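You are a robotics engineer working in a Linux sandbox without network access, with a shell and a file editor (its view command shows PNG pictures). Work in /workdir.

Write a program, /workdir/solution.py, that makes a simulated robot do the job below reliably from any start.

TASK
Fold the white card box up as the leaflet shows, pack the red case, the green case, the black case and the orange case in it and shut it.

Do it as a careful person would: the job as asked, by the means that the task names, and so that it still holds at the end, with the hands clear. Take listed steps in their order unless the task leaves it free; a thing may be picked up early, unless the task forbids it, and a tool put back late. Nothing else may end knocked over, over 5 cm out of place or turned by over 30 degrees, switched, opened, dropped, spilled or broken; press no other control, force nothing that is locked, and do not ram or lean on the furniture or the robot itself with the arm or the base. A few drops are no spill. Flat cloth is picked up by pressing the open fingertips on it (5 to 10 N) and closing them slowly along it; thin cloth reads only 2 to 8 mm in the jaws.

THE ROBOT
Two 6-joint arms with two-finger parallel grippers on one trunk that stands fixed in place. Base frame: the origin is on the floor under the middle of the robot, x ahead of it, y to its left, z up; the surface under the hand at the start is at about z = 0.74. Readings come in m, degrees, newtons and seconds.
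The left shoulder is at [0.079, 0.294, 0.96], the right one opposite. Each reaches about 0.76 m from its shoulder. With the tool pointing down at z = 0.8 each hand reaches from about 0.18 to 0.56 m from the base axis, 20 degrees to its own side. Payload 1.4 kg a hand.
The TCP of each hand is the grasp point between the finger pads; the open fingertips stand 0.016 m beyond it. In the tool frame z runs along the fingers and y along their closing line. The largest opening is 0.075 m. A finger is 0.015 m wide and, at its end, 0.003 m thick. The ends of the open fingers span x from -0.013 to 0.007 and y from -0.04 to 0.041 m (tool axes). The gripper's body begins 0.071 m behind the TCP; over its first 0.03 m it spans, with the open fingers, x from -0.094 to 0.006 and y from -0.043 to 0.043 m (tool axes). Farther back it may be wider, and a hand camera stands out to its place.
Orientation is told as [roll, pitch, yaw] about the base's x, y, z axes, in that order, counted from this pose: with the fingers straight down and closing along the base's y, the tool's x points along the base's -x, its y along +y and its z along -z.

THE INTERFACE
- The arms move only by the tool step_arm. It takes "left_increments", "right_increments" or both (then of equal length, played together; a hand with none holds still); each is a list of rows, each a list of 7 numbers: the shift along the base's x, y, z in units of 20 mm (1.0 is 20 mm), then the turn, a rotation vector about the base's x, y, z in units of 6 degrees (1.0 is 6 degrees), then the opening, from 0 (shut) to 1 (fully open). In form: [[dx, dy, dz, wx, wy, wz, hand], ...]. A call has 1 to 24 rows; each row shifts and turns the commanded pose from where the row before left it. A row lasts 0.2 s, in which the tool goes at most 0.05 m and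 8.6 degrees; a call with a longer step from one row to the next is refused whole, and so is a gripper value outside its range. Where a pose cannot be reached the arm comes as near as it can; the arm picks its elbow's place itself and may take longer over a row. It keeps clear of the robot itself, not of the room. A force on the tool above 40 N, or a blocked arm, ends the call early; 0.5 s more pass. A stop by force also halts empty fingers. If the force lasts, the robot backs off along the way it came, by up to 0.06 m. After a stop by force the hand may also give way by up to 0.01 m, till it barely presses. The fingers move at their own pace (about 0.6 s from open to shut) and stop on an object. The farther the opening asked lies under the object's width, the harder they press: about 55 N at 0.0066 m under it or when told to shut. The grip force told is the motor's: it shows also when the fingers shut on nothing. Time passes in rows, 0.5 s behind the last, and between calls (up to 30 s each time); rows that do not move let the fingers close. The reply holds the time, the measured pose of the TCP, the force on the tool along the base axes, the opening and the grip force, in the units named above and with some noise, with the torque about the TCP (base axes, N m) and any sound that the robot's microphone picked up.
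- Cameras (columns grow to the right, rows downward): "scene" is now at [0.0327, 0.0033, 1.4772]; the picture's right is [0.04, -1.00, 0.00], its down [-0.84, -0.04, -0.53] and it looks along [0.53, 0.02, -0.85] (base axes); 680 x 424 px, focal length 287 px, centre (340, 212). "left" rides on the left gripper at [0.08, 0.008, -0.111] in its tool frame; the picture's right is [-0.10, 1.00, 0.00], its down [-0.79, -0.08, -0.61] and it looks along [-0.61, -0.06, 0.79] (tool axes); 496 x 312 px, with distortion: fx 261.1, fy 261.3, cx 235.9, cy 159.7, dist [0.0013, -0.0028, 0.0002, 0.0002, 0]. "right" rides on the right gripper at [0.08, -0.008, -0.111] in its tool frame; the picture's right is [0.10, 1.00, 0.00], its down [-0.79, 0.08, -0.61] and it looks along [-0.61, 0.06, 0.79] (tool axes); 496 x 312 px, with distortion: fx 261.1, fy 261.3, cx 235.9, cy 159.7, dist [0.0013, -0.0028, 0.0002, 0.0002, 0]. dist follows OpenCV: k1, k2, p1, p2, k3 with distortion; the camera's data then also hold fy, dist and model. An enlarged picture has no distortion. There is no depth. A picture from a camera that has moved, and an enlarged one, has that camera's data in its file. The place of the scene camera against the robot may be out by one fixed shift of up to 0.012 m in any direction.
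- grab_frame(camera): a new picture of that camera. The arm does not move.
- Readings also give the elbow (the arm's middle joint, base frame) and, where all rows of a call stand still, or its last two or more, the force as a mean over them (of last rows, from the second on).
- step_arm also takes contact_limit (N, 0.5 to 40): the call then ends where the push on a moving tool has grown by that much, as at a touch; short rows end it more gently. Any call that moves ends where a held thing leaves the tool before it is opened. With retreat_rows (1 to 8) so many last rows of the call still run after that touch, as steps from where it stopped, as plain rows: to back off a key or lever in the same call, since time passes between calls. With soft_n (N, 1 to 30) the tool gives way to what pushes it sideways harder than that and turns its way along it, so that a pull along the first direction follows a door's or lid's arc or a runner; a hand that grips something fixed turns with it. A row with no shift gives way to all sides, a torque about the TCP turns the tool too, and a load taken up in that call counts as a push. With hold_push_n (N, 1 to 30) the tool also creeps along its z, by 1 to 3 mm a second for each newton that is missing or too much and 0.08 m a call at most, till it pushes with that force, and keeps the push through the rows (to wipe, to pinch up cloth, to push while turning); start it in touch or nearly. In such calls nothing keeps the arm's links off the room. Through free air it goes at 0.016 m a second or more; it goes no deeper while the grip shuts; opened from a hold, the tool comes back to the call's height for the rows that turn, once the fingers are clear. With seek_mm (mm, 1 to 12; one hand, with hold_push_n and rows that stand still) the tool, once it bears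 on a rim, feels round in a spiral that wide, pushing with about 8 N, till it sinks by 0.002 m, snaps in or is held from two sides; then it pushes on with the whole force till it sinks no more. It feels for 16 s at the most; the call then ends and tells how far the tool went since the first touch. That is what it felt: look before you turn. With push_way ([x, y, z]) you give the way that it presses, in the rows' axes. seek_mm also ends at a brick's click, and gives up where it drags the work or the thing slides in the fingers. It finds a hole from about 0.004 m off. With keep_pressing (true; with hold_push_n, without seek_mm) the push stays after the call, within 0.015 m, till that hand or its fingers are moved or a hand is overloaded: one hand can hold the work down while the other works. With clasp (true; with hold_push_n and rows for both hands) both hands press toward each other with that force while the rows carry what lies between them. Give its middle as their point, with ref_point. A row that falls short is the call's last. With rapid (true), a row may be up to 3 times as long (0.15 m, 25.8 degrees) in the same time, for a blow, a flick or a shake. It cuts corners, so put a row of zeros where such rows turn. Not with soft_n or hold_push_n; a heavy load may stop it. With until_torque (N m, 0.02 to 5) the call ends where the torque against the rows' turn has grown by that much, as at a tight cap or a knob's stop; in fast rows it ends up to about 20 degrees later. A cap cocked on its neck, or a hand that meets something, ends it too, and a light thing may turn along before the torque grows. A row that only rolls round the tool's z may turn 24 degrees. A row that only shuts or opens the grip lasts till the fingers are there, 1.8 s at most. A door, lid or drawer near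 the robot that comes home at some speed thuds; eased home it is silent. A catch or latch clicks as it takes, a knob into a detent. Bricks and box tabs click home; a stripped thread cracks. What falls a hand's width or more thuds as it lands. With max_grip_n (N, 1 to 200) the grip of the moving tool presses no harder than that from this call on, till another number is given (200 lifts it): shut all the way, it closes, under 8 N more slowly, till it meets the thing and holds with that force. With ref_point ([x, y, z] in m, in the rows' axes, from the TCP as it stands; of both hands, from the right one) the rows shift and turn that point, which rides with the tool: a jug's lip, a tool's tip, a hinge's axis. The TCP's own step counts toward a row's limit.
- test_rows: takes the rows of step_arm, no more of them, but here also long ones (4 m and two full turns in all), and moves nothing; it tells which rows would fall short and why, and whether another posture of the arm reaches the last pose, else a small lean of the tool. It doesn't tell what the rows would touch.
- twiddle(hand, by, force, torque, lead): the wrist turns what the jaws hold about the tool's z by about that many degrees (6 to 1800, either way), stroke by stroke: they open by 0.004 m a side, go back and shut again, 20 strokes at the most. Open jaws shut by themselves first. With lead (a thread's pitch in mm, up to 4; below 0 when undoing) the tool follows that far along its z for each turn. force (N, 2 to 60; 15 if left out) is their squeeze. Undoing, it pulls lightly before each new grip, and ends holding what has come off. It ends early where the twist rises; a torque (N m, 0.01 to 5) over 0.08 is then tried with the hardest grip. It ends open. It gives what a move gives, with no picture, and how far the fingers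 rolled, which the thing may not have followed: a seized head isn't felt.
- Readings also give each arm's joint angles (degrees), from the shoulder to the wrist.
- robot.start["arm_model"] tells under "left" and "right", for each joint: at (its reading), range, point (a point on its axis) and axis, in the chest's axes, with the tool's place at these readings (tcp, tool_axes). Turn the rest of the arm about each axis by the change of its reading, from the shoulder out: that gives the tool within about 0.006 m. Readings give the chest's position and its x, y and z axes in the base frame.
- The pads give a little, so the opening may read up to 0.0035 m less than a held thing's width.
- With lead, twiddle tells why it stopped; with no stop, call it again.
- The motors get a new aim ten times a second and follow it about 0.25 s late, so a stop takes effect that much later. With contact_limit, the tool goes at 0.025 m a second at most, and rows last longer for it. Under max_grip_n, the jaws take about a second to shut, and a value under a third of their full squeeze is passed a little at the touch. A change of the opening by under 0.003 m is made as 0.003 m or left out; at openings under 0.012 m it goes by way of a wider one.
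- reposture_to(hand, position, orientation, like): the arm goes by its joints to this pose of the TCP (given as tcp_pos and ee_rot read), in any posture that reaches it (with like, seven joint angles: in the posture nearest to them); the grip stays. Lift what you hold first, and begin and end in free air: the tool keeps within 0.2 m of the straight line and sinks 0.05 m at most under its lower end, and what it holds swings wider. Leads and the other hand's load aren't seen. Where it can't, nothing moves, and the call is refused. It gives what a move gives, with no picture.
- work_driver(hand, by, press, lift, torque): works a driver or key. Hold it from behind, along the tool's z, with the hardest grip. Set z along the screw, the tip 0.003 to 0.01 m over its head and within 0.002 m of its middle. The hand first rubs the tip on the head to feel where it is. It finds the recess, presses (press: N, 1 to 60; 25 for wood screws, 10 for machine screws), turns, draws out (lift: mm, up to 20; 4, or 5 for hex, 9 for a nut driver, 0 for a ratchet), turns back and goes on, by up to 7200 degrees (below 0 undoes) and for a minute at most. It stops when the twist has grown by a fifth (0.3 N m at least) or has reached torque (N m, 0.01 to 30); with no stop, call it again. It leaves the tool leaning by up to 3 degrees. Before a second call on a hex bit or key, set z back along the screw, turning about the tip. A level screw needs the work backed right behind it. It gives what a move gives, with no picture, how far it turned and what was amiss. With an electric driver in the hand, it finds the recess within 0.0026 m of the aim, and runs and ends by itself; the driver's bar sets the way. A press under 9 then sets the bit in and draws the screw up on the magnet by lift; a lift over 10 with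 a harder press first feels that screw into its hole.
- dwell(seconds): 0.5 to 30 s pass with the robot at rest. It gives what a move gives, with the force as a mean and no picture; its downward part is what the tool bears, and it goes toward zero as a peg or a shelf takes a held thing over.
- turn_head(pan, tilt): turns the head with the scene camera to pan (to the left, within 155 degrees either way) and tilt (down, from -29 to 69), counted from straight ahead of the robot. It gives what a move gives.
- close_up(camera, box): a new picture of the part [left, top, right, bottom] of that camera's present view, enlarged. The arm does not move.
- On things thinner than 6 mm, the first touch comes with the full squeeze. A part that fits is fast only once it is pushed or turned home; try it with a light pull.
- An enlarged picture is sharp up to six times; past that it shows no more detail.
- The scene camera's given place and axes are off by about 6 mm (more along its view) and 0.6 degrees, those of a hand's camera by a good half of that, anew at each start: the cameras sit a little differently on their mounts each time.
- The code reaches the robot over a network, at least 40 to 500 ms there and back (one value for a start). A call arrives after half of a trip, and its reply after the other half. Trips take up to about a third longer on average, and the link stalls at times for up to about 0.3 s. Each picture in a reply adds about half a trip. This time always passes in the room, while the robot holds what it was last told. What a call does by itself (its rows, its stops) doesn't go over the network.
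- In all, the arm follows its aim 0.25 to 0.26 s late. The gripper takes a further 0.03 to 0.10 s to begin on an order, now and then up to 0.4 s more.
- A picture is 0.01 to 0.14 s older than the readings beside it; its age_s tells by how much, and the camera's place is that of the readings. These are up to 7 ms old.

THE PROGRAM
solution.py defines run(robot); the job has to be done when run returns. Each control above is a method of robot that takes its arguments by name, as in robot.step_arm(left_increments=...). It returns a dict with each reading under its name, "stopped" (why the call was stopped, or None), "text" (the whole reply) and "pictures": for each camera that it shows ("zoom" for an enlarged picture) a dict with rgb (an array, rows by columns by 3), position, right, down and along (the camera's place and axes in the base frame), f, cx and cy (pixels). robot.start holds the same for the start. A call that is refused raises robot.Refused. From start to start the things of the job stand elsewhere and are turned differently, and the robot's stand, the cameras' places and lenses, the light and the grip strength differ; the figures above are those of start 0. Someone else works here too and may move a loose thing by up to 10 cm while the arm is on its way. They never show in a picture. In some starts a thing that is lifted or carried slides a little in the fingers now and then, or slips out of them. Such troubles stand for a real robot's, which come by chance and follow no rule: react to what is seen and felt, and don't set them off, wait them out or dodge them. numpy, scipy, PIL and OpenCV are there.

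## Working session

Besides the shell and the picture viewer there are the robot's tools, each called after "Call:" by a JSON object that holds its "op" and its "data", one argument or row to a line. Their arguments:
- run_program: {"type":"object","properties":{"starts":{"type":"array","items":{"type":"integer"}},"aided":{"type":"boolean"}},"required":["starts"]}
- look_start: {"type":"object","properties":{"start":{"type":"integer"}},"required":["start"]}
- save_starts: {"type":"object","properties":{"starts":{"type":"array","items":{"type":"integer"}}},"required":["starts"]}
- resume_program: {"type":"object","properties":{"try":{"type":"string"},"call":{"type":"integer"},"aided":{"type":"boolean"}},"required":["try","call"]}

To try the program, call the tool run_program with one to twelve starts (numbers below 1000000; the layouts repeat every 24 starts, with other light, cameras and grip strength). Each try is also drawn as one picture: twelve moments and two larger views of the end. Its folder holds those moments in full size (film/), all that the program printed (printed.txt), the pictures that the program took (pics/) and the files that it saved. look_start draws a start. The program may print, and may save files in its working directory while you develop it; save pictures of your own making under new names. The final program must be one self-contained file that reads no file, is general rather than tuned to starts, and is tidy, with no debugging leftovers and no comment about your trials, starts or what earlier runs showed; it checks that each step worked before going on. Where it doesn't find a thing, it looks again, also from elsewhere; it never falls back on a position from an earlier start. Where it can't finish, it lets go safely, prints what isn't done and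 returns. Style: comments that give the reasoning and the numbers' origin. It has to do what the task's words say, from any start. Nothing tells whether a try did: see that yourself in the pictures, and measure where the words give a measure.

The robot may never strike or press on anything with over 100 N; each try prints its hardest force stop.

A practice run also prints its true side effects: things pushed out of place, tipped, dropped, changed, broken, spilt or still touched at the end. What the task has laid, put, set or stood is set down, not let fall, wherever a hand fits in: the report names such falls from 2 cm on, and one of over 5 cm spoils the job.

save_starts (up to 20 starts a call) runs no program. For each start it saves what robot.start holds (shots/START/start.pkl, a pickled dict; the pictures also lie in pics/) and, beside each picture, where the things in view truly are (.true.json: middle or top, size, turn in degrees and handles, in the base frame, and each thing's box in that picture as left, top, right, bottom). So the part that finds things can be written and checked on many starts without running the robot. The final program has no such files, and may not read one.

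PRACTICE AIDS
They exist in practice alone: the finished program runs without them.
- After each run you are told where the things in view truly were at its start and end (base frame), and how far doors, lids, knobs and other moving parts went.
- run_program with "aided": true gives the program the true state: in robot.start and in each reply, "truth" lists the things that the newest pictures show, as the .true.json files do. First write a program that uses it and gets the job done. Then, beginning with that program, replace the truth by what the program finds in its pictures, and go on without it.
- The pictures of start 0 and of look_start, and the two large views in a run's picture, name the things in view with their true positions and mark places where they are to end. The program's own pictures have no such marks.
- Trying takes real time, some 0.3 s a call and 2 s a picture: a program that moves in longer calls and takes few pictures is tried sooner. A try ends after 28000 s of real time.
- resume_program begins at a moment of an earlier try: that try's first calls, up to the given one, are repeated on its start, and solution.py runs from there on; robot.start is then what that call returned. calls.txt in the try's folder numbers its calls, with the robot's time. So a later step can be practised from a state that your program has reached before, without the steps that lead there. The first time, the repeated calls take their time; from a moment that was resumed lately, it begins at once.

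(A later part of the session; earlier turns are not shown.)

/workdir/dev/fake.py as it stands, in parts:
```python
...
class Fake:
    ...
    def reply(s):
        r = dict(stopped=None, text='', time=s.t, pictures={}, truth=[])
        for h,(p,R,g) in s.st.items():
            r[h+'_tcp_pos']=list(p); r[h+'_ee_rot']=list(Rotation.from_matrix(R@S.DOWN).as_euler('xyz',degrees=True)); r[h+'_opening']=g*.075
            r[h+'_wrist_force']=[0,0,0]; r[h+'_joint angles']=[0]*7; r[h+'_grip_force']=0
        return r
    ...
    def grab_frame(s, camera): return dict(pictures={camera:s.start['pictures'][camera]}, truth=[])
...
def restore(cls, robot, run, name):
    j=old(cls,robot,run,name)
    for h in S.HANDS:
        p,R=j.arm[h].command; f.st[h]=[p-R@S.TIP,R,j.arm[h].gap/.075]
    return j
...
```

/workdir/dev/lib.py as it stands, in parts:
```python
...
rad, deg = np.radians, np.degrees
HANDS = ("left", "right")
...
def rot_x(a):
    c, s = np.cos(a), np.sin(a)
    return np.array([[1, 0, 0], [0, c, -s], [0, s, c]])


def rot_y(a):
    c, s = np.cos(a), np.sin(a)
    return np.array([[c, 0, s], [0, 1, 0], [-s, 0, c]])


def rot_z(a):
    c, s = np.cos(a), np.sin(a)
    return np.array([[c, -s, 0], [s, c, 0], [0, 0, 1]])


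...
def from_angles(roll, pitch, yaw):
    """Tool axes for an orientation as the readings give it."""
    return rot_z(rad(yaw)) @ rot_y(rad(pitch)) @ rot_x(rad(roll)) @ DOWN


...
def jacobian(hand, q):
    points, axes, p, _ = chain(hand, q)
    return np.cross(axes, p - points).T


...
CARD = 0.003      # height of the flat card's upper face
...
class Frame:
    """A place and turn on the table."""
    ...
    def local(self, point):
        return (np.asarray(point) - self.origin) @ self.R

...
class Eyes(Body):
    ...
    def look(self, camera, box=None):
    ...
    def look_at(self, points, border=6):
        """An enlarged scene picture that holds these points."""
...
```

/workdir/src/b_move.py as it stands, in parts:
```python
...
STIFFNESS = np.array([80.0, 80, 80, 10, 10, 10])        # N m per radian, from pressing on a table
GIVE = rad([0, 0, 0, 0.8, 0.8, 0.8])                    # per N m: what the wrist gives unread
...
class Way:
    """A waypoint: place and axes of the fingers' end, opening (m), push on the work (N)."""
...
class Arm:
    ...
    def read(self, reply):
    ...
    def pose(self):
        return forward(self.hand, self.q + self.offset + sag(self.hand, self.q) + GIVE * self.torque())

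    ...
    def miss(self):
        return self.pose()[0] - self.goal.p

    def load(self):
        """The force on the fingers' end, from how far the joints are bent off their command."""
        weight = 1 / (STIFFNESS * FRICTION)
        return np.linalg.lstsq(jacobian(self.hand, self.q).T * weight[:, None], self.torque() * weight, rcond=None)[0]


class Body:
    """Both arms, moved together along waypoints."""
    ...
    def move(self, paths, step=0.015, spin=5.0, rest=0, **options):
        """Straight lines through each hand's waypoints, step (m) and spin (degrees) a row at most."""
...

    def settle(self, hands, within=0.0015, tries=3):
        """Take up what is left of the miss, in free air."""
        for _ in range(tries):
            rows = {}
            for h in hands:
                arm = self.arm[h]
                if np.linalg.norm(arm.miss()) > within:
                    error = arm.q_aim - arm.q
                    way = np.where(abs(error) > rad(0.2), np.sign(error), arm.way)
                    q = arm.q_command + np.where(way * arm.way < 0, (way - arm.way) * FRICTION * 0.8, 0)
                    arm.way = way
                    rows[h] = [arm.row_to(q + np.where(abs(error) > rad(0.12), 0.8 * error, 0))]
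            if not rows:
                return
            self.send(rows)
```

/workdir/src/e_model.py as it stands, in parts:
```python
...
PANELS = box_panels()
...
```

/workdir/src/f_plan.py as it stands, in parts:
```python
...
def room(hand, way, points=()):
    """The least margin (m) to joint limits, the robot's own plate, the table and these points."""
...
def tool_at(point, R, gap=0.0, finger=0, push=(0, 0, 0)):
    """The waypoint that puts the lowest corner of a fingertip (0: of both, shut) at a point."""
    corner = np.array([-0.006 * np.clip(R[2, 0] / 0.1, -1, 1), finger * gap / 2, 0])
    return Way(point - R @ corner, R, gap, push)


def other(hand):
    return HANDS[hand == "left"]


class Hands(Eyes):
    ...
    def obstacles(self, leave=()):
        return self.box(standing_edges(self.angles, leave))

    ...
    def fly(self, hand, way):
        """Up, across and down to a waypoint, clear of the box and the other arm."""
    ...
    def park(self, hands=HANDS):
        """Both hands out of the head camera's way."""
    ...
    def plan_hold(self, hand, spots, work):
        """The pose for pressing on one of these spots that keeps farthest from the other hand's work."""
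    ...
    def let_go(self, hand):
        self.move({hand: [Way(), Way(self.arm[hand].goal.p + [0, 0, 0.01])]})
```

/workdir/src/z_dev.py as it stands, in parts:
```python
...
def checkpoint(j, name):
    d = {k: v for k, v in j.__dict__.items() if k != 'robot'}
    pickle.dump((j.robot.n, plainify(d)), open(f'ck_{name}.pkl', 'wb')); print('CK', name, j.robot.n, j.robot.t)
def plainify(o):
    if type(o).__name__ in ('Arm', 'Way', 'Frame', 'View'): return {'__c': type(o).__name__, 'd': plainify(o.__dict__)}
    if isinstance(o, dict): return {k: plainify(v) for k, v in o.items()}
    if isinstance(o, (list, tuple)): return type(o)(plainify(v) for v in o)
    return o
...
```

```bash
cd /workdir; cat src/e_model.py src/f_plan.py src/g_fold.py src/z_dev.py
```

```text
# ---------------------------------------------------------------- the box's panels
# Each panel: parent, middle of its crease, the way it extends from there, and its outline when
# flat (mm). The creases lie in the middle of the card's thickness.

def mirrored(half):
    return half + [(u, -v) for u, v in half[::-1]]


def box_panels():
    panels = {
        "floor": (None, (0, 0), (1, 0), mirrored([(-61.5, 86.5), (61.5, 86.5)])),
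        "front wall": ("floor", (-61.5, 0), (-1, 0), mirrored([(-104.5, 87), (-61.5, 87)])),
        "wall top": ("front wall", (-104.5, 0), (-1, 0), mirrored([(-111.5, 84), (-104.5, 84)])),
        "inner wall": ("wall top", (-111.5, 0), (-1, 0), mirrored([(-151.5, 80.8), (-111.5, 84)])),
        "back wall": ("floor", (61.5, 0), (1, 0), mirrored([(61.5, 86.5), (104.5, 86.5)])),
        "lid": ("back wall", (104.5, 0), (1, 0), mirrored([(104.5, 82.5), (216.5, 82.5)])),
        "flap": ("lid", (216.5, 0), (1, 0), mirrored([(216.5, 77.3), (251.3, 65)]))}
    for name, s in SIDE.items():
        for part, (parent, crease, out, outline) in {
            "side": ("floor", (0, 86.5), (0, 1), [(-58.5, 86.5), (-58.5, 129.5), (58.5, 129.5), (58.5, 86.5)]),
            "front ear": (name + " side", (-58.5, 108.7), (-1, 0),
                          [(-58.5, 90), (-113, 90), (-113, 117.8), (-93.3, 127.5), (-58.5, 127.5)]),
            "back ear": (name + " side", (58.5, 108.7), (1, 0),
                         [(58.5, 127.5), (89, 127.5), (108.8, 117.6), (108.8, 90), (58.5, 90)]),
            "wing": ("lid", (173, 82.5), (0, 1), [(111.5, 82.5), (116.5, 95.2), (125, 103), (135.5, 109.8),
                                                  (149, 116.6), (197, 116.6), (210.3, 82.5)])}.items():
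            flip = np.array([1, s])
            panels[f"{name} {part}"] = (parent, crease * flip, out * flip, outline * flip)
    return {name: (parent, np.r_[crease, 1.5] / 1000, np.r_[out, 0.0], np.c_[outline, np.full(len(outline), 1.5)] / 1000)
            for name, (parent, crease, out, outline) in panels.items()}


PANELS = box_panels()


def folding(name, angles):
    """Turn and shift that take a panel from the flat blank to its place at these crease angles."""
    parent, crease, out, _ = PANELS[name]
    if parent is None:
        return np.eye(3), np.zeros(3)
    R, t = folding(parent, angles)
    bend = turn(np.cross(out, [0, 0, 1.0]) * rad(angles.get(name, 0)))
    return R @ bend, R @ (crease - bend @ crease) + t


def folded(name, points, angles):
    R, t = folding(name, angles)
    return points @ R.T + t


def standing_edges(angles, leave=()):
    """Points along the panels' edges that stand clear of the table, in the box frame."""
    points = np.vstack([folded(name, np.c_[(p := rim_points(outline[:, :2], 0.008, 0.004, 0)[0]), np.full(len(p), CARD / 2)], angles)
                        for name, (_, _, _, outline) in PANELS.items() if name not in leave])
    return points[points[:, 2] > 0.006]


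# ---------------------------------------------------------------- keeping clear

def balls(hand, way):
    """Balls (centres, radii) that cover the arm at a waypoint, apart from the fingers' ends."""
    q = inverse(hand, way.p, way.R)
    joints = chain(hand, q)[0]
    g = way.gap * 500
    on_tool = np.array([(-45, 0, -112, 50), (-45, 0, -150, 38), (80, 0, -127, 24), (35, 0, -125, 14)] + [
        ball for s in (1, -1) for ball in
        [(-10, s * (g + 3), -25, 16), (-22, s * (g + 8), -55, 28), (-40, s * (g + 8), -95, 32)]]) / 1000
    links = [joints[a] + t * (joints[a + 1] - joints[a]) for a, ts in ((1, (0.6,)), (2, (0, .2, .4, .6, .8)), (3, (0, .5, 1)))
             for t in ts]
    return np.vstack([way.p + on_tool[:, :3] @ way.R.T, links]), np.r_[on_tool[:, 3], np.full(len(links), 0.04)]


def apart(a, b):
    return (np.linalg.norm(a[0][:, None] - b[0], axis=2) - a[1][:, None] - b[1]).min()


def finger_room(way, points):
    """About how far the nearest of these points is from the hand."""
    if len(points) == 0:
        return 1.0
    x, y, z = ((points - way.p) @ way.R).T
    y, back = abs(y) - way.gap / 2, -z
    thickness = np.interp(back, [0, 0.028, 0.08], [0.002, 0.007, 0.025])
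    finger = np.max([z, x - 0.007, (-0.005 - back - x) * 0.7, -0.09 - x, y - thickness, -y], axis=0)
    body = np.max([0.085 - back, x - 0.01, -0.096 - x, y - 0.04], axis=0)
    camera = np.linalg.norm(np.c_[x - 0.08, y + way.gap / 2, z + 0.127], axis=1) - 0.026
    return min(finger.min(), body.min(), camera.min())


def room(hand, way, points=()):
    """The least margin (m) to joint limits, the robot's own plate, the table and these points."""
    joints = spare(hand, way.p, way.R) - 2
    if joints < 0:
        return -1.0
    centres, radii = balls(hand, way)
    plate = np.hypot(np.maximum(centres[:, 0] - 0.155, 0), np.maximum(centres[:, 2] - 0.895, 0)) - radii
    table = (centres[:, 2] - radii)[:4] - TABLE - 0.025
    return min(joints * 0.002, plate.min(), table.min(), finger_room(way, points))


def tool_at(point, R, gap=0.0, finger=0, push=(0, 0, 0)):
    """The waypoint that puts the lowest corner of a fingertip (0: of both, shut) at a point."""
    corner = np.array([-0.006 * np.clip(R[2, 0] / 0.1, -1, 1), finger * gap / 2, 0])
    return Way(point - R @ corner, R, gap, push)


def other(hand):
    return HANDS[hand == "left"]


class Hands(Eyes):
    """Moves from place to place, and the hold on the box."""

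    angles = {}

    def obstacles(self, leave=()):
        return self.box(standing_edges(self.angles, leave))

    def safe_height(self):
        return max(TABLE + 0.06, self.obstacles()[:, 2].max(initial=0) + 0.035)

    def swing(self, hand, a, b):
        """Waypoints from a to b with the joints turning evenly."""
        qa, qb = inverse(hand, a.p, a.R), inverse(hand, b.p, b.R)
        count = int(deg(abs(qb - qa).max()) / 5) + 1
        ways = []
        for t in np.arange(1, count + 1) / count:
            p, R = forward(hand, qa + t * (qb - qa))
            p[2] = max(p[2], a.p[2] + t * (b.p[2] - a.p[2]))
            ways.append(Way(p, R, a.gap + t * (b.gap - a.gap)))
        return ways

    def raised(self, hand, way):
        """The same pose, higher than the box; drawn in toward the shoulder if the arm is too short."""
        p = np.r_[way.p[:2], max(way.p[2], self.safe_height())]
        for _ in range(20):
            if spare(hand, p, way.R) > 1:
                break
            p = p + 0.005 * unit([0.06 - p[0], 0.3 * SIDE[hand] - p[1], 0])
        return Way(p, way.R, way.gap)

    def fly(self, hand, way):
        """Up, across and down to a waypoint, clear of the box and the other arm."""
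        now = self.arm[hand].goal
        first, last = self.raised(hand, now), self.raised(hand, way)
        there = balls(other(hand), self.arm[other(hand)].goal)
        aside = Way(*PARK[hand], way.gap)
        routes = [self.swing(hand, first, last), self.swing(hand, first, aside) + self.swing(hand, aside, last)]
        margins = [min(min(apart(balls(hand, w), there), room(hand, w) + 0.002) for w in route[:-1] or route) for route in routes]
        route = routes[1] if margins[0] < min(0, margins[1]) else routes[0]
        self.travel({hand: [first] + route + [Way(way.p, way.R, way.gap)]})

    def park(self, hands=HANDS):
        """Both hands out of the head camera's way."""
        paths = {}
        for h in hands:
            first = self.raised(h, self.arm[h].goal)
            if np.linalg.norm(first.p - PARK[h][0]) > 0.01:
                paths[h] = [first] + self.swing(h, first, Way(*PARK[h], first.gap))
        if paths:
            self.travel(paths)

    def plan_hold(self, hand, spots, work):
        """The pose for pressing on one of these spots that keeps farthest from the other hand's work."""
        points = self.obstacles()
        busy = [np.concatenate(part) for part in zip(*[balls(other(hand), w) for w in work])]
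        best = (-1, None)
        for rank, spot in enumerate(spots):
            for yaw in range(-120, 121, 30):
                for roll in (-35, -20, 0, 20, 35):
                    for pitch in (-25, -12, 0, 15):
                        way = tool_at(self.box(*spot, CARD), from_angles(roll, pitch, yaw))
                        margin = min(room(hand, way, points), 0.015)
                        if margin > max(best[0] - 0.003, -0.02):
                            gap = apart(balls(hand, way), busy)
                            score = min(margin, gap) + 0.05 * min(gap, 0.05) - 2e-5 * np.hypot(roll, pitch) - 0.001 * rank
                            best = max(best, (score, way), key=lambda pair: pair[0])
        return best

    def hold(self, hand, way, force):
        """Press the box on the table with the shut fingers."""
        self.fly(hand, Way(way.p + [0, 0, 0.012], way.R, 0.0))
        self.move({hand: [way, Way(push=(0, 0, -force))]}, step=0.005)

    def let_go(self, hand):
        self.move({hand: [Way(), Way(self.arm[hand].goal.p + [0, 0, 0.01])]})


# ---------------------------------------------------------------- folding a panel up from the table

class Crease:
    """Waypoints for one finger's inner face at a crease, in the upright plane across it."""

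    def __init__(self, box, name, hand, flip, lean, tilt, along=0.0):
        _, middle, out, outline = PANELS[name]
        self.name, self.hand, self.flip, self.lean, self.tilt, self.along = name, hand, flip, lean, tilt, along
        self.site = Frame(*box(middle)[:2], box.yaw + np.arctan2(out[1], out[0]))
        self.length = 0.090 if name == "front wall" else ((outline - middle) @ out).max()
        self.torque = 1.15 * np.ptp(outline @ np.cross([0, 0, 1], out))
        self.table = 0.0

    def at(self, r, z, push=(0, 0), tilt=None, gap=0.045):
        R = rot_y(rad(self.tilt if tilt is None else tilt)) @ rot_x(rad(-self.flip * self.lean)) @ from_angles(0, 0, -90 * self.flip)
        return tool_at(self.site(r, self.along, z + self.table), self.site.R @ R, gap, self.flip, self.site.R @ [push[0], 0, push[1]])

    def finger(self, arm):
        """Where the working fingertip is: outward from the crease, and above the table."""
        p, R = arm.pose()
        r, _, z = self.site.local(2 * p - tool_at(p, R, arm.goal.gap, self.flip).p)
        return r, z - self.table

    def on_edge(self, angle, press):
        """The fingertip's corner bears on the cut edge and drags it up by friction."""
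        c, s = np.cos(rad(angle)), np.sin(rad(angle))
        lift = 1.1 * self.torque / self.length * min(1, 0.5 + angle / 20)
        return self.at(self.length * c, self.length * s, (-press * c - lift * s, -press * s + lift * c), 9)

    def under(self, angle, effort=1.0):
        """The finger's face carries the edge; from where the two are parallel its tip pushes the panel."""
        a, face = rad(angle), rad(93 - self.tilt)
        way = min(a, face), max(a, face)
        edge = self.length * np.array([np.cos(a), np.sin(a)]) + CARD / 2 * np.array([np.sin(a), 1 - np.cos(a)])
        depth = min(0.013, edge[1] / np.sin(way[1]))
        lever = self.length * max(np.cos(face - a), 0.45) if a < face else self.length - depth
        push = effort * self.torque * (1 - angle / 500) / lever * np.array([-np.sin(way[1]), np.cos(way[1])])
        return self.at(*(edge - depth * np.array([np.cos(way[1]), np.sin(way[1])])), push)

    def outline(self, top):
        return [self.at(self.length + 0.012, 0, tilt=9), self.on_edge(35, 0), self.at(self.length + 0.01, 0)] + [
            self.under(a) for a in np.linspace(30, top, 4)]


class Folder(Hands):
    def plan_fold(self, name, spots, top=140, alongs=(0.0,)):
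        """Choose hand and poses for a fold, and the other hand's hold."""
        points, options = self.obstacles([name] + [n for n in PANELS if PANELS[n][0] == name]), []
        for hand in HANDS:
            for flip in (1, -1):
                for lean in (0, 12, 24, -12, -24):
                    for tilt in (28, 20, 12):
                        for along in alongs:
                            crease = Crease(self.box, name, hand, flip, lean, tilt, along)
                            margin = min(min(room(hand, w, points) for w in crease.outline(top)), 0.012)
                            if margin > 0:
                                options.append((margin + 2e-4 * tilt - 1e-4 * abs(lean), crease))
        options.sort(key=lambda option: -option[0])
        best = (-1, None, None)
        for hand in HANDS:
            for score, crease in [o for o in options if o[1].hand == hand][:2]:
                margin, hold = self.plan_hold(other(hand), spots, crease.outline(top))
                if margin > 0:
                    best = max(best, (score + margin, crease, hold), key=lambda option: option[0])
        return best

    def pry(self, crease, press, top=36):
        """Bend a flat panel far enough that a gap stays under its edge."""
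        hand, length = crease.hand, crease.length
        arm = self.arm[hand]
        self.fly(hand, crease.at(length + 0.010, 0.012, tilt=9))
        self.move({hand: [crease.at(length + 0.010, 0, tilt=9), crease.at(length + 0.010, -0.001, (0, -2), 9)]}, step=0.005)
        crease.table += crease.finger(arm)[1]
        self.move({hand: [crease.at(length, 0, (-1, -2), 9), crease.at(length, 0, (-press, -2), 9)]}, step=0.004)
        angle = 0
        print('  pry', crease.table * 1000, np.array(crease.finger(arm)) * 1000, arm.load() @ crease.site.R)
        for _ in range(7):
            self.move({hand: [crease.on_edge(angle + d, press) for d in (6, 14)]}, step=0.01)
            r, z = crease.finger(arm)
            print('     ', np.array([r, z]) * 1000, deg(np.arcsin(z / length)), arm.load() @ crease.site.R)
            if np.hypot(r, z) < length - 0.012:
                break
            angle = max(deg(np.arcsin(np.clip(z / length, 0, 1))), angle + 3)
            if angle > top:
                break
        r, z = crease.finger(arm)
        self.move({hand: [crease.at(r, z + 0.012, tilt=9), crease.at(length + 0.012, z + 0.012, tilt=9)]})
        return angle

    def bend(self, crease, top=142):
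        """Get under the raised edge, fold the panel as far as it goes and ease it back."""
        hand, length = crease.hand, crease.length
        self.move({hand: [crease.at(length + 0.012, 0.004), crease.at(length + 0.008, -0.001, (0, -1)),
                          crease.at(length, 0, (-2, -1))]}, step=0.006)
        self.move({hand: [crease.under(a) for a in np.arange(15, top, 10)] + [crease.under(top, 1.3)]}, step=0.008, rest=1)
        print('  bend', np.array(crease.finger(self.arm[hand])) * 1000, self.arm[hand].load() @ crease.site.R)
        self.move({hand: [crease.under(a, 0) for a in np.arange(top - 10, 55, -10)]}, step=0.008)


import pickle, glob, sys
from PIL import Image
np.set_printoptions(precision=2, suppress=True, linewidth=200)
class Tap:
    def __init__(s, robot, n=0):
        s._r = robot; s.n = n; s.start = robot.start; s.Refused = robot.Refused; s.truth = robot.start.get('truth'); s.t = 0
    def __getattr__(s, name):
        f = getattr(s._r, name)
        def g(**k):
            s.n += 1
            r = f(**k)
            if r.get('pictures'): s.truth = r.get('truth')
            s.t = r.get('time', s.t)
            return r
        return g
def checkpoint(j, name):
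    d = {k: v for k, v in j.__dict__.items() if k != 'robot'}
    pickle.dump((j.robot.n, plainify(d)), open(f'ck_{name}.pkl', 'wb')); print('CK', name, j.robot.n, j.robot.t)
def plainify(o):
    if type(o).__name__ in ('Arm', 'Way', 'Frame', 'View'): return {'__c': type(o).__name__, 'd': plainify(o.__dict__)}
    if isinstance(o, dict): return {k: plainify(v) for k, v in o.items()}
    if isinstance(o, (list, tuple)): return type(o)(plainify(v) for v in o)
    return o
def revive(o):
    if isinstance(o, dict) and '__c' in o:
        c = globals()[o['__c']]; x = c.__new__(c); x.__dict__.update(revive(o['d'])); return x
    if isinstance(o, dict): return {k: revive(v) for k, v in o.items()}
    if isinstance(o, (list, tuple)): return type(o)(revive(v) for v in o)
    return o
def restore(cls, robot, run, name):
    n, d = pickle.load(open(glob.glob(f'/workdir/runs/{run:03d}_*/ck_{name}.pkl')[0], 'rb'))
    j = cls.__new__(cls); j.__dict__.update(revive(d)); j.robot = Tap(robot, n); return j
def state(j):
    t = j.robot.truth or []
    sh = lambda n: ''.join(w[0] for w in n[15:].split()) + ('' if n[15:] != 'left side' else '')
    return ' '.join(f"{sh(o['name'])}={o['now']:.0f}" for o in t if 'now' in o and 'box' in o['name']) + ' ' + str([(o['centre'], o['yaw'] + 90, o['tilt']) for o in t if o['name'] == 'white card box'])
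def snap(j, name, at=(0, 0, .02), r=.1, cam='scene'):
    v = j.look_at(j.box(np.array(at) + np.array([[r, r, 0], [-r, -r, 0], [r, -r, 0], [-r, r, 0]]) * [.6, 1, 1]), 0) if cam == 'scene' else j.look(cam)
    Image.fromarray(v.rgb).save(name + '.png')
    pickle.dump(plainify(dict(view=v, box=j.box, truth=j.robot.truth, arm=j.arm)), open(name + '.pkl', 'wb'))
    print(name, j.robot.t, state(j)); return v
def tell(j, tag, hs=HANDS):
    print(tag, *[f"{h[0]}: {j.box.local(j.arm[h].pose()[0])*1000} miss{j.arm[h].miss()@j.box.R*1000} load{j.arm[h].load()@j.box.R} gap{j.arm[h].gap*1000:.1f}" for h in hs])
def W(j, p, rpy=None, gap=None, push=(0, 0, 0), off=(0, 0, 0)):
    R = j.box.R @ (from_angles(*rpy) if len(np.shape(rpy)) == 1 else rpy)
    return Way(j.box(np.array(p) / 1000) - R @ np.array(off) / 1000, R, None if gap is None else gap / 1000, j.box.R @ np.array(push, float))
def ang(j, name, at=(0, 0, .02), r=.05, save=None):
    v = j.look_at(j.box(np.array(at) + np.array([[r, r, 0], [-r, -r, 0]])), 0)
    if save: Image.fromarray(v.rgb).save(save + '.png')
    return ([o['now'] for o in j.robot.truth if o['name'] == 'white card box ' + name] or [None])[0]
def where(j):
    j.look('scene'); return [(o['centre'], round(o['yaw'] + 90, 1)) for o in j.robot.truth if o['name'] == 'white card box']
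```

View /workdir/start0/pics/000_scene.png

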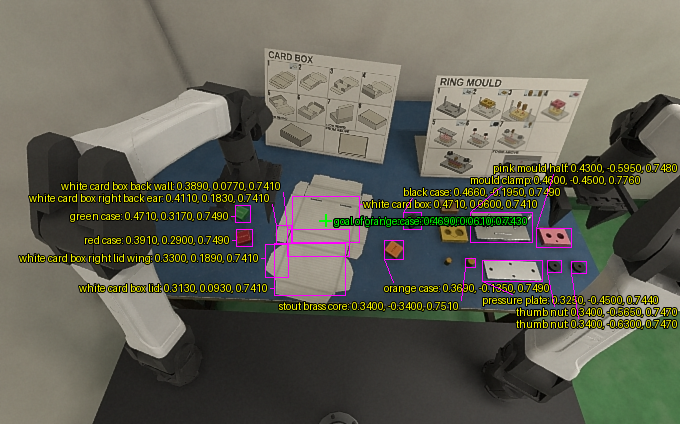

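```bash
cd /workdir; cat src/x1.py; cat dev/fake.py; ls runs | tail -30; ls runs/026_start11; ls pics; cat mont.py
```

```text
def run(robot):
    import time
    j = restore(Folder, robot, 9, 'cal')
    j.angles = {}
    for name, spots in (('left side', [(0, -.035), (0, -.01)]), ('right side', [(0, .03), (0, .01)])):
        t = time.time(); score, c, hold = j.plan_fold(name, spots)
        print(name, time.time() - t, score, c.hand, c.flip, c.lean, c.tilt, j.box.local(hold.p), hold.R[:, 2], hold.R[:, 0])
        j.hold(other(c.hand), hold, 15)
        a = j.pry(c, 10); print(a, ang(j, name, PANELS[name][1], save=name[0] + 'a'))
        j.bend(c); print(ang(j, name, PANELS[name][1], save=name[0] + 'b'))
        j.angles[name] = 75
        j.let_go(other(c.hand)); j.park()
    snap(j, 'end', r=.15)
    checkpoint(j, 'sides')
"""Runs solution.py against a contact-free kinematic stand-in, to catch coding errors."""
import sys, os, pickle, runpy, numpy as np
os.chdir('/tmp'); sys.path.insert(0,'/workdir')
import solution as S
from scipy.spatial.transform import Rotation
class Fake:
    Refused = RuntimeError
    def __init__(s, start=11):
        s.start = pickle.load(open(f'/workdir/shots/{start}/start.pkl','rb')); s.t=0
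        s.st = {h: [np.array(s.start[h+'_tcp_pos']), S.from_angles(*s.start[h+'_ee_rot']), 1.0] for h in S.HANDS}
    def reply(s):
        r = dict(stopped=None, text='', time=s.t, pictures={}, truth=[])
        for h,(p,R,g) in s.st.items():
            r[h+'_tcp_pos']=list(p); r[h+'_ee_rot']=list(Rotation.from_matrix(R@S.DOWN).as_euler('xyz',degrees=True)); r[h+'_opening']=g*.075
            r[h+'_wrist_force']=[0,0,0]; r[h+'_joint angles']=[0]*7; r[h+'_grip_force']=0
        return r
    def step_arm(s, **k):
        for h in S.HANDS:
            rows = k.get(h+'_increments', [])
            assert len(rows)<=24
            for row in rows:
                assert np.linalg.norm(row[:3])*.02<=.05 and np.linalg.norm(row[3:6])*6<=8.6, ('row too long',h,row)
                s.st[h]=[s.st[h][0]+np.array(row[:3])*.02, S.turn(np.radians(row[3:6])*6)@s.st[h][1], row[6]]
            n=len(rows)
        s.t+=.2*max(len(k.get(h+'_increments',[])) for h in S.HANDS)+.7
        return s.reply()
    def dwell(s, **k): return s.reply()
    def turn_head(s, **k): return s.reply()
    def grab_frame(s, camera): return dict(pictures={camera:s.start['pictures'][camera]}, truth=[])
    def close_up(s, camera, box): return dict(pictures={'zoom':s.start['pictures'][camera]}, truth=[])
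f=Fake()
old=S.restore
def restore(cls, robot, run, name):
    j=old(cls,robot,run,name)
    for h in S.HANDS:
        p,R=j.arm[h].command; f.st[h]=[p-R@S.TIP,R,j.arm[h].gap/.075]
    return j
S.restore=restore
S.run(f)
001_start0
004_start0
005_start10
006_start11
007_start11
008_start11
009_start11
010_start11
011_start11
012_start11
013_start11
014_start11
015_start11
016_start11
017_start11
018_start11
019_start11
020_start11
021_start11
022_start11
023_start11
024_start11
025_start11
026_start11
calls.txt
ck_sides.pkl
end.pkl
end.png
film
film.png
la.png
lb.png
pics
printed.txt
ra.png
rb.png
solution.py
leaf.png
m.png
s11.png
starts.png
tops.png
tops2.png
import sys
from PIL import Image, ImageDraw
def mont(files,out,cols=2,w=680):
    ims=[Image.open(f).convert('RGB') for f in files]
    h=int(w*424/680)
    rows=(len(ims)+cols-1)//cols
    im=Image.new('RGB',(w*cols,h*rows))
    for i,a in enumerate(ims):
        a=a.resize((w,h),Image.LANCZOS); ImageDraw.Draw(a).text((3,3),files[i].split('/')[-1],fill=(255,255,0))
        im.paste(a,((i%cols)*w,(i//cols)*h))
    im.save(out)
if __name__=='__main__':
    mont(sys.argv[3:],'/workdir/pics/m.png',int(sys.argv[1]),int(sys.argv[2]))
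```

View /workdir/pics/leaf.png

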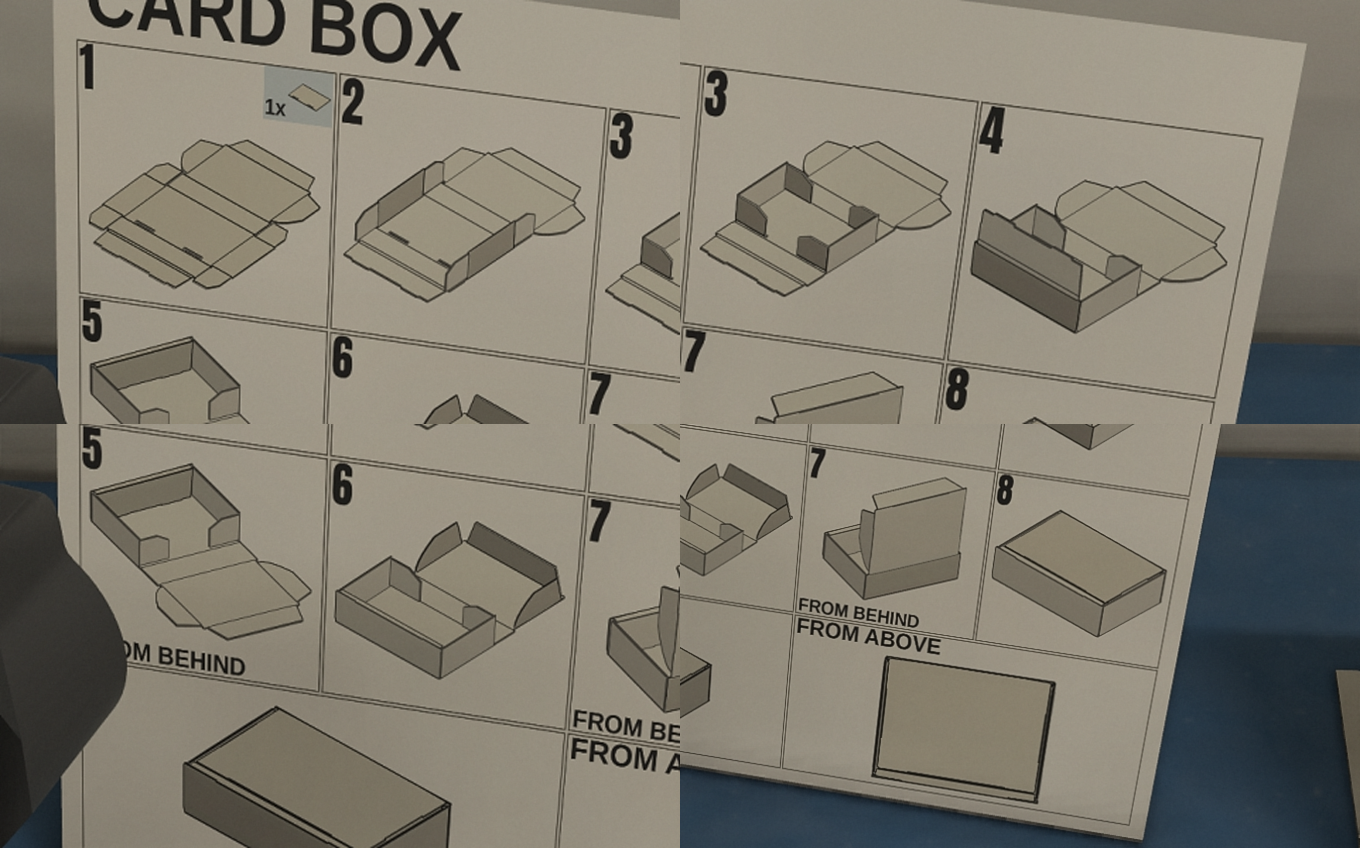

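```bash
cd /workdir; cat runs/026_start11/printed.txt | head -60; python3 -c "
import json
d=json.load(open('shots/11/pics/000_scene.true.json')) if __import__('os').path.exists('shots/11/pics/000_scene.true.json') else None
print(str(d)[:3000])"; ls shots/11 shots/11/pics
```

```text
left side 0.2340545654296875 0.0347 left 1 0 28 [-0.   -0.04  0.  ] [ 0.3   0.17 -0.94] [-0.5   0.87  0.  ]
  pry -2.072332235436125 [42.17  0.96] [10.35  0.47  2.35]
      [42.2   7.45] 9.979466893828608 [10.55  0.18 -2.06]
      [41.41  9.29] 12.474721632789066 [10.35  0.02 -1.38]
      [41.13 11.37] 15.334998034830186 [10.52  0.13 -0.19]
      [40.93 11.64] 15.702078792639254 [10.37  0.03 -0.49]
      [40.55 11.71] 15.807284478562867 [10.08 -0.11 -0.78]
      [39.7  15.32] 20.87893449664163 [10.5   0.12  1.54]
      [39.84 14.44] 19.624525609410842 [10.02 -0.15  0.1 ]
27.979466893828608 3.1
  bend [2.51 6.85] [ 5.69 -0.55  0.73]
50.5
right side 0.21909475326538086 0.034052268794030255 right -1 0 28 [0.   0.03 0.  ] [ 0.34 -0.2  -0.92] [-0.85 -0.49 -0.21]
  pry 1.4327598994873236 [-15.13   8.69] [ 0.52 -0.19  0.09]
      [-24.    27.65] 40.01727637758931 [ 0.36 -0.13  0.25]
40.01727637758931 -0.0
  bend [-27.7   16.24] [ 0.24 -0.15  0.19]
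-0.0
end 134.3 rfe=0 rs=-0 lfe=-0 rbe=0 ls=34 [([0.406, -0.036, 0.742], -3.0, 0)]
CK sides 73 134.3
{'time_s': 0.0, 'things': [{'name': 'white card box', 'centre': [0.408, -0.022, 0.741], 'size': [0.173, 0.123, 0.003], 'yaw': -95.0, 'tilt': 0, 'foot_top_z': [0.74, 0.743], 'box': [330, 248, 393, 295]}, {'name': 'red case', 'centre': [0.374, 0.252, 0.749], 'size': [0.038, 0.038, 0.018], 'yaw': 41.0, 'tilt': 0, 'foot_top_z': [0.74, 0.758], 'box': [260, 261, 278, 280]}, {'name': 'white card box inside', 'top': [0.41, -0.022, 0.743], 'size': [0.146, 0.086], 'yaw': -95.0}, {'name': 'green case', 'centre': [0.328, 0.166, 0.749], 'size': [0.038, 0.038, 0.018], 'yaw': -9.0, 'tilt': 0, 'foot_top_z': [0.74, 0.758], 'box': [286, 280, 303, 297]}, {'name': 'black case', 'centre': [0.371, -0.205, 0.749], 'size': [0.038, 0.038, 0.018], 'yaw': 134.0, 'tilt': 0, 'foot_top_z': [0.74, 0.758], 'box': [417, 277, 437, 296]}, {'name': 'orange case', 'centre': [0.516, -0.233, 0.749], 'size': [0.038, 0.038, 0.018], 'yaw': -113.0, 'tilt': 0, 'foot_top_z': [0.74, 0.758]}, {'name': 'white card box left front ear', 'centre': [0.332, 0.093, 0.741], 'handles': [[0.31, 0.085, 0.741]], 'moves': 'turns', 'axis': [0.08, 1.0, 0.0], 'pivot': [0.359, 0.091, 0.741], 'now': -0.0, 'shut_open': [90.0, 0.0], 'box': [313, 281, 329, 302]}, {'name': 'white card box left side', 'centre': [0.417, 0.086, 0.741], 'moves': 'turns', 'axis': [1.0, -0.08, 0.0], 'pivot': [0.415, 0.064, 0.741], 'now': 0.0, 'shut_open': [90.0, 0.0], 'box': [316, 246, 335, 283]}, {'name': 'white card box wall top', 'centre': [0.3, -0.013, 0.741], 'moves': 'turns', 'axis': [0.08, 1.0, 0.0], 'pivot': [0.304, -0.014, 0.741], 'now': -0.0, 'shut_open': [90.0, 0.0], 'box': [327, 299, 388, 312]}, {'name': 'white card box right front ear', 'centre': [0.315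, -0.123, 0.741], 'handles': [[0.294, -0.117, 0.741]], 'moves': 'turns', 'axis': [0.08, 1.0, 0.0], 'pivot': [0.342, -0.126, 0.741], 'now': -0.0, 'shut_open': [90.0, 0.0], 'box': [390, 294, 405, 316]}, {'name': 'white card box front wall', 'centre': [0.325, -0.015, 0.741], 'moves': 'turns', 'axis': [0.08, 1.0, 0.0], 'pivot': [0.347, -0.017, 0.741], 'now': -0.0, 'shut_open': [90.0, 0.0], 'box': [326, 284, 391, 310]}, {'name': 'white card box inner wall', 'centre': [0.276, -0.011, 0.741], 'handles': [[0.263, -0.01, 0.741]], 'moves': 'turns', 'axis': [0.08, 1.0, 0.0], 'pivot': [0.297, -0.013, 0.741], 'now': 0.0, 'shut_open': [90.0, 0.0], 'box': [325, 301, 388, 328]}, {'name': 'white card box right side', 'centre': [0.4, -0.13, 0.741], 'moves': 'turns', 'axis': [-1.0, 0.08, 0.0], 'pivot': [0.402, -0.108, 0.741], 'now': 0.0, 'shut_open': [90.0, 0.0], 'box': [391, 257, 407, 297]}, {'name': 'white card box left back ear', 'centre': [0.499, 0.079, 0.741], 'handles': [[0.516, 0.069, 0.741]], 'moves': 'turns', 'axis': [-0.08, -1.0, 0.0], 'pivot': [0.475, 0.082, 0.741], 'now': 0.0, 'shut_open': [90.0, 0.0], 'box': [325, 234, 333, 247]}, {'name': 'slim brass core', 'centre': [0.34, -0.33, 0.751], 'size': [0.015, 0.015, 0.023], 'yaw': -90.0, 'tilt': 0, 'foot_top_z': [0.74, 0.763]}, {'name'
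shots/11:
pics
start.pkl

shots/11/pics:
000_left.json
000_left.png
000_left.true.json
000_right.json
000_right.png
000_right.true.json
000_scene.json
000_scene.png
000_scene.true.json
```

```bash
cd /workdir; python3 - <<'E'
import re
p='src/b_move.py'; s=open(p).read()
s=s.replace('''    def load(self):
''','''    def force_for(self, shift):
        """The push that bends the arm by this shift of the fingers' end."""
        J = jacobian(self.hand, self.q)
        return np.linalg.solve(J * (1 / STIFFNESS + GIVE) @ J.T, shift)

    def load(self):
''')
s=s.replace('''    def settle(self''','''    def follow(self, paths, limit, within=0.003, tries=2, step=0.008, extra=None):
        """Waypoints against a load known only roughly: a miss adds to the push, up to limit (N)."""
        extra = extra or {h: np.zeros(3) for h in paths}
        for ways in zip(*paths.values()):
            for _ in range(tries):
                self.move({h: Way(w.p, w.R, w.gap, w.push + extra[h]) for h, w in zip(paths, ways)}, step=step)
                for h, w in zip(paths, ways):
                    push = w.push + extra[h] - 0.7 * self.arm[h].force_for(self.arm[h].miss())
                    extra[h] = push * min(1, limit / np.linalg.norm(push)) - w.push
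                    self.trace(h)
                if all(np.linalg.norm(self.arm[h].miss()) < within for h in paths):
                    break
        return extra

    def trace(self, hand):
        pass

    def settle(self''')
open(p,'w').write(s)

open('src/g_fold.py','w').write('''

# ---------------------------------------------------------------- folding a panel up from the table

class Crease:
    """Waypoints for one finger's inner face at a crease, in the upright plane across it."""

    def __init__(self, box, name, hand, flip, lean, along=0.0):
        _, middle, out, outline = PANELS[name]
        self.name, self.hand, self.flip, self.lean, self.along = name, hand, flip, lean, along
        self.length = 0.090 if name == "front wall" else ((outline - middle) @ out).max()
        self.lift = 1.2 * np.ptp(outline @ np.cross([0, 0, 1], out)) / self.length
        self.table = 0.0
        self.put(box)

    def put(self, box):
        _, middle, out, _ = PANELS[self.name]
        self.site = Frame(*box(middle)[:2], box.yaw + np.arctan2(out[1], out[0]))

    def at(self, r, z, push=(0, 0), tilt=9, gap=0.045):
        R = rot_y(rad(tilt)) @ rot_x(rad(-self.flip * self.lean)) @ from_angles(0, 0, -90 * self.flip)
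        return tool_at(self.site(r, self.along, z + self.table), self.site.R @ R, gap, self.flip, self.site.R @ [push[0], 0, push[1]])

    def finger(self, arm):
        """Where the working fingertip is: outward from the crease, and above the table."""
        p, R = arm.pose()
        r, _, z = self.site.local(2 * p - tool_at(p, R, arm.goal.gap, self.flip).p)
        return r, z - self.table

    def edge(self, angle, depth=0.0, press=None):
        """The fingertip depth below the panel's edge, pressing toward the crease and lifting by friction."""
        c, s = np.cos(rad(angle)), np.sin(rad(angle))
        lift = self.lift * min(1, 0.5 + angle / 20) * (1 - angle / 500)
        push = (0, 0) if press is None else (-press * c - lift * s, -press * s + lift * c)
        return self.at(self.length * c + CARD / 2 * s - 0.1 * depth, self.length * s - depth, push)

    def over(self, angle, effort=1.0):
        """The fingertip on the outer face of a panel that is past the upright, at a fixed height."""
        z = 0.58 * self.length
        r = (z - CARD / 2) / np.tan(rad(angle)) + CARD / 2 / np.sin(rad(angle))
        return self.at(r, z, (-1.25 * effort * self.lift, 0))

    def outline(self, top):
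        ways = [self.at(self.length + 0.012, 0), self.edge(40), self.edge(min(top, 90), 0.012)]
        return ways + [self.over(top)] * (top > 100)


class Folder(Hands):
    def plan_fold(self, name, spots, top, alongs=(0.0,)):
        """Choose hand and poses for a fold, and the other hand's hold."""
        points, options = self.obstacles(family(name)), []
        for hand in HANDS:
            for flip in (1, -1):
                for lean in (0, 12, 24, -12, -24):
                    for along in alongs:
                        crease = Crease(self.box, name, hand, flip, lean, along)
                        margin = min(min(room(hand, w, points) for w in crease.outline(top)), 0.012)
                        if margin > 0:
                            options.append((margin - 1e-4 * abs(lean), crease))
        options.sort(key=lambda option: -option[0])
        best = (-1, None, None)
        for hand in HANDS:
            for score, crease in [o for o in options if o[1].hand == hand][:2]:
                margin, hold = self.plan_hold(other(hand), spots, crease.outline(top))
                if margin > 0:
                    best = max(best, (score + margin, crease, hold), key=lambda option: option[0])
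        return best

    def reach_edge(self, crease, angle, depth):
        """Bring the fingertip to the edge of a panel that stands at this angle; a low one along the table."""
        hand = crease.hand
        r, z = crease.length * np.cos(rad(angle)), crease.length * np.sin(rad(angle)) - depth
        self.fly(hand, crease.at(r + 0.012, z + 0.010))
        down = -2 if z < 0.003 else 0
        self.move({hand: [crease.at(r + 0.012, z), crease.at(r + 0.010, z, (0, down))]}, step=0.005)
        if down:
            crease.table += crease.finger(self.arm[hand])[1]
        self.move({hand: crease.at(r, z, (-1, down))}, step=0.004)

    def pry(self, crease):
        """Bend a flat panel far enough that a gap stays under its edge."""
        hand, arm, length = crease.hand, self.arm[crease.hand], crease.length
        press = max(6.0, 2 + 2.1 * crease.lift)
        self.reach_edge(crease, 0, 0)
        self.move({hand: crease.at(length, 0, (-press, -2))})
        print('  pry', press, crease.table * 1000, np.array(crease.finger(arm)) * 1000, arm.load() @ crease.site.R)
        for angle in range(14, 71, 14):
            self.move({hand: [crease.edge(angle - d, 0, press) for d in (10, 5, 0)]})
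            r, z = crease.finger(arm)
            print('     ', np.array([r, z]) * 1000, deg(np.arcsin(min(1, z / length))), arm.load() @ crease.site.R)
            if np.hypot(r, z) < length - 0.01 or z > length * np.sin(rad(40)):
                break
        self.move({hand: [crease.at(r, z + 0.005), crease.at(length + 0.012, z + 0.005)]})

    def bend(self, crease, start, top):
        """Get under the raised edge, fold the panel to top degrees and ease it back."""
        hand, length = crease.hand, crease.length
        depth = min(length * np.sin(rad(start)), 0.3 * length, 0.016)
        self.reach_edge(crease, start, depth)
        angles = np.linspace(start, min(top, 80), 4)
        ways = [crease.edge(a, depth, crease.lift * np.interp(a, [10, 60], [1.6, 0.3])) for a in angles]
        self.move({hand: ways[:2]}, step=0.004)
        self.trace(hand)
        self.move({hand: ways[2:]}, step=0.005)
        self.trace(hand)
        if top > 100:
            self.follow({hand: [crease.over(a) for a in (100, 120, top)]}, 2.2 * crease.lift, step=0.005)
            self.move({hand: [crease.over(a, 0) for a in (top - 10, 90, 60)]}, step=0.004)
        else:
            self.follow({hand: [crease.edge(top, depth, 0)]}, 2.2 * crease.lift, step=0.005)
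            self.move({hand: [crease.edge(a, depth) for a in (top - 10, 60, 35)]})
''')
p='src/e_model.py'; s=open(p).read()
s=s.replace('''def folding(name''','''def family(name):
    """A panel and all that hang on it."""
    return [name] + [n for child in PANELS if PANELS[child][0] == name for n in family(child)]


def folding(name''')
open(p,'w').write(s)
open('src/z_dev.py','a').write('''
TRUE = {n: 'white card box ' + n.replace('wing', 'lid wing').replace('flap', 'lid flap') for n in PANELS}
def true_box(t):
    b = [o for o in t if o['name'] == 'white card box'][0]
    yaw = rad(b['yaw'] + 90); P = []; Q = []
    for n in ('left side', 'right side', 'front wall', 'back wall'):
        for o in t:
            if o['name'] == TRUE[n]: P.append(PANELS[n][1][:2]); Q.append(o['pivot'][:2])
    P = np.array(P + [[0, 0]]); Q = np.array(Q + [b['centre'][:2]])
    f = least_squares(lambda x: np.r_[(P @ rot_z(x[2])[:2, :2].T + x[:2] - Q).ravel(), (x[2] - yaw) * .06], [*b['centre'][:2], yaw]).x
    return Frame(*f), b['tilt']
def cheat(j, tag=None):
    v = j.look_at(j.box(np.array([[-.15, .13, 0], [-.15, -.13, 0], [.25, .12, 0], [.25, -.12, 0]])), 0)
    t = j.robot.truth
    if not any(o['name'] == 'white card box' for o in t): j.look('scene'); t = j.robot.truth
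    prior = (j.box, dict(j.angles))
    j.box, tilt = true_box(t)
    j.angles = dict(j.angles); j.angles.update({n: o['now'] for n in PANELS for o in t if o['name'] == TRUE[n] and 'now' in o})
    if tag:
        Image.fromarray(v.rgb).save(tag + '.png')
        pickle.dump(plainify(dict(view=v, box=j.box, angles=j.angles, truth=t, arm=j.arm, prior=prior)), open(tag + '.pkl', 'wb'))
    print('>', tag, round(j.robot.t), j.box, tilt, ' '.join(f"{''.join(w[0] for w in n.split()) if ' ' in n else n}={a:.0f}" for n, a in j.angles.items() if abs(a) > .5))
def tracer(j, hand):
    a = j.arm[hand]; print('   ', hand[0], (j.box.local(a.pose()[0]) * 1000).round(), 'miss', (a.miss() @ j.box.R * 1000).round(), 'push', (a.goal.push @ j.box.R).round(1), 'load', (a.load() @ j.box.R).round(1), round(a.gap * 1000, 1), *[l for l in j.reply['text'].split('\\n') if 'ound' in l or 'lick' in l])
''')
open('src/x1.py','w').write('''Body.trace = tracer
def run(robot):
    j = restore(Folder, robot, 9, 'cal')
    j.angles = {}; print(j.box)
    for name, spots in (('left side', [(0, -.035), (0, -.01)]), ('right side', [(0, .03), (0, .01)])):
        cheat(j)
        score, c, hold = j.plan_fold(name, spots, 138)
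        print(name, score, c.hand, c.flip, c.lean)
        j.hold(other(c.hand), hold, 16)
        j.pry(c); cheat(j, name[0] + 'a'); c.put(j.box)
        j.bend(c, j.angles[name], 138); cheat(j, name[0] + 'b')
        j.let_go(other(c.hand)); j.park()
    cheat(j, 'end')
    checkpoint(j, 'sides')
''')
p='dev/fake.py'; s=open(p).read()
s=s.replace("def grab_frame(s, camera): return dict(pictures={camera:s.start['pictures'][camera]}, truth=[])","def grab_frame(s, camera): return dict(pictures={camera:s.start['pictures'][camera]}, truth=[])")
s=s.replace("S.restore=restore","S.restore=restore\nS.cheat=lambda j,tag=None: [j.angles.setdefault(n,0) for n in S.PANELS]\nS.tracer=S.Body.trace=lambda j,h:None")
open(p,'w').write(s)
E
./mk.sh x1 && python3 dev/fake.py | tail -5
```

```text
      [-22.39  33.5 ] 51.17319416780666 [0.45 0.17 1.47]
right side 0.028043586716255092 right -1 0
  pry 8.85674418604651 -5.971538129501797 [-12.57   6.09] [-0.39 -0.01 -0.45]
      [-20.61  33.1 ] 50.339826472098885 [ 0.44 -0.06  1.37]
CK sides 78 95.89999999999998
```

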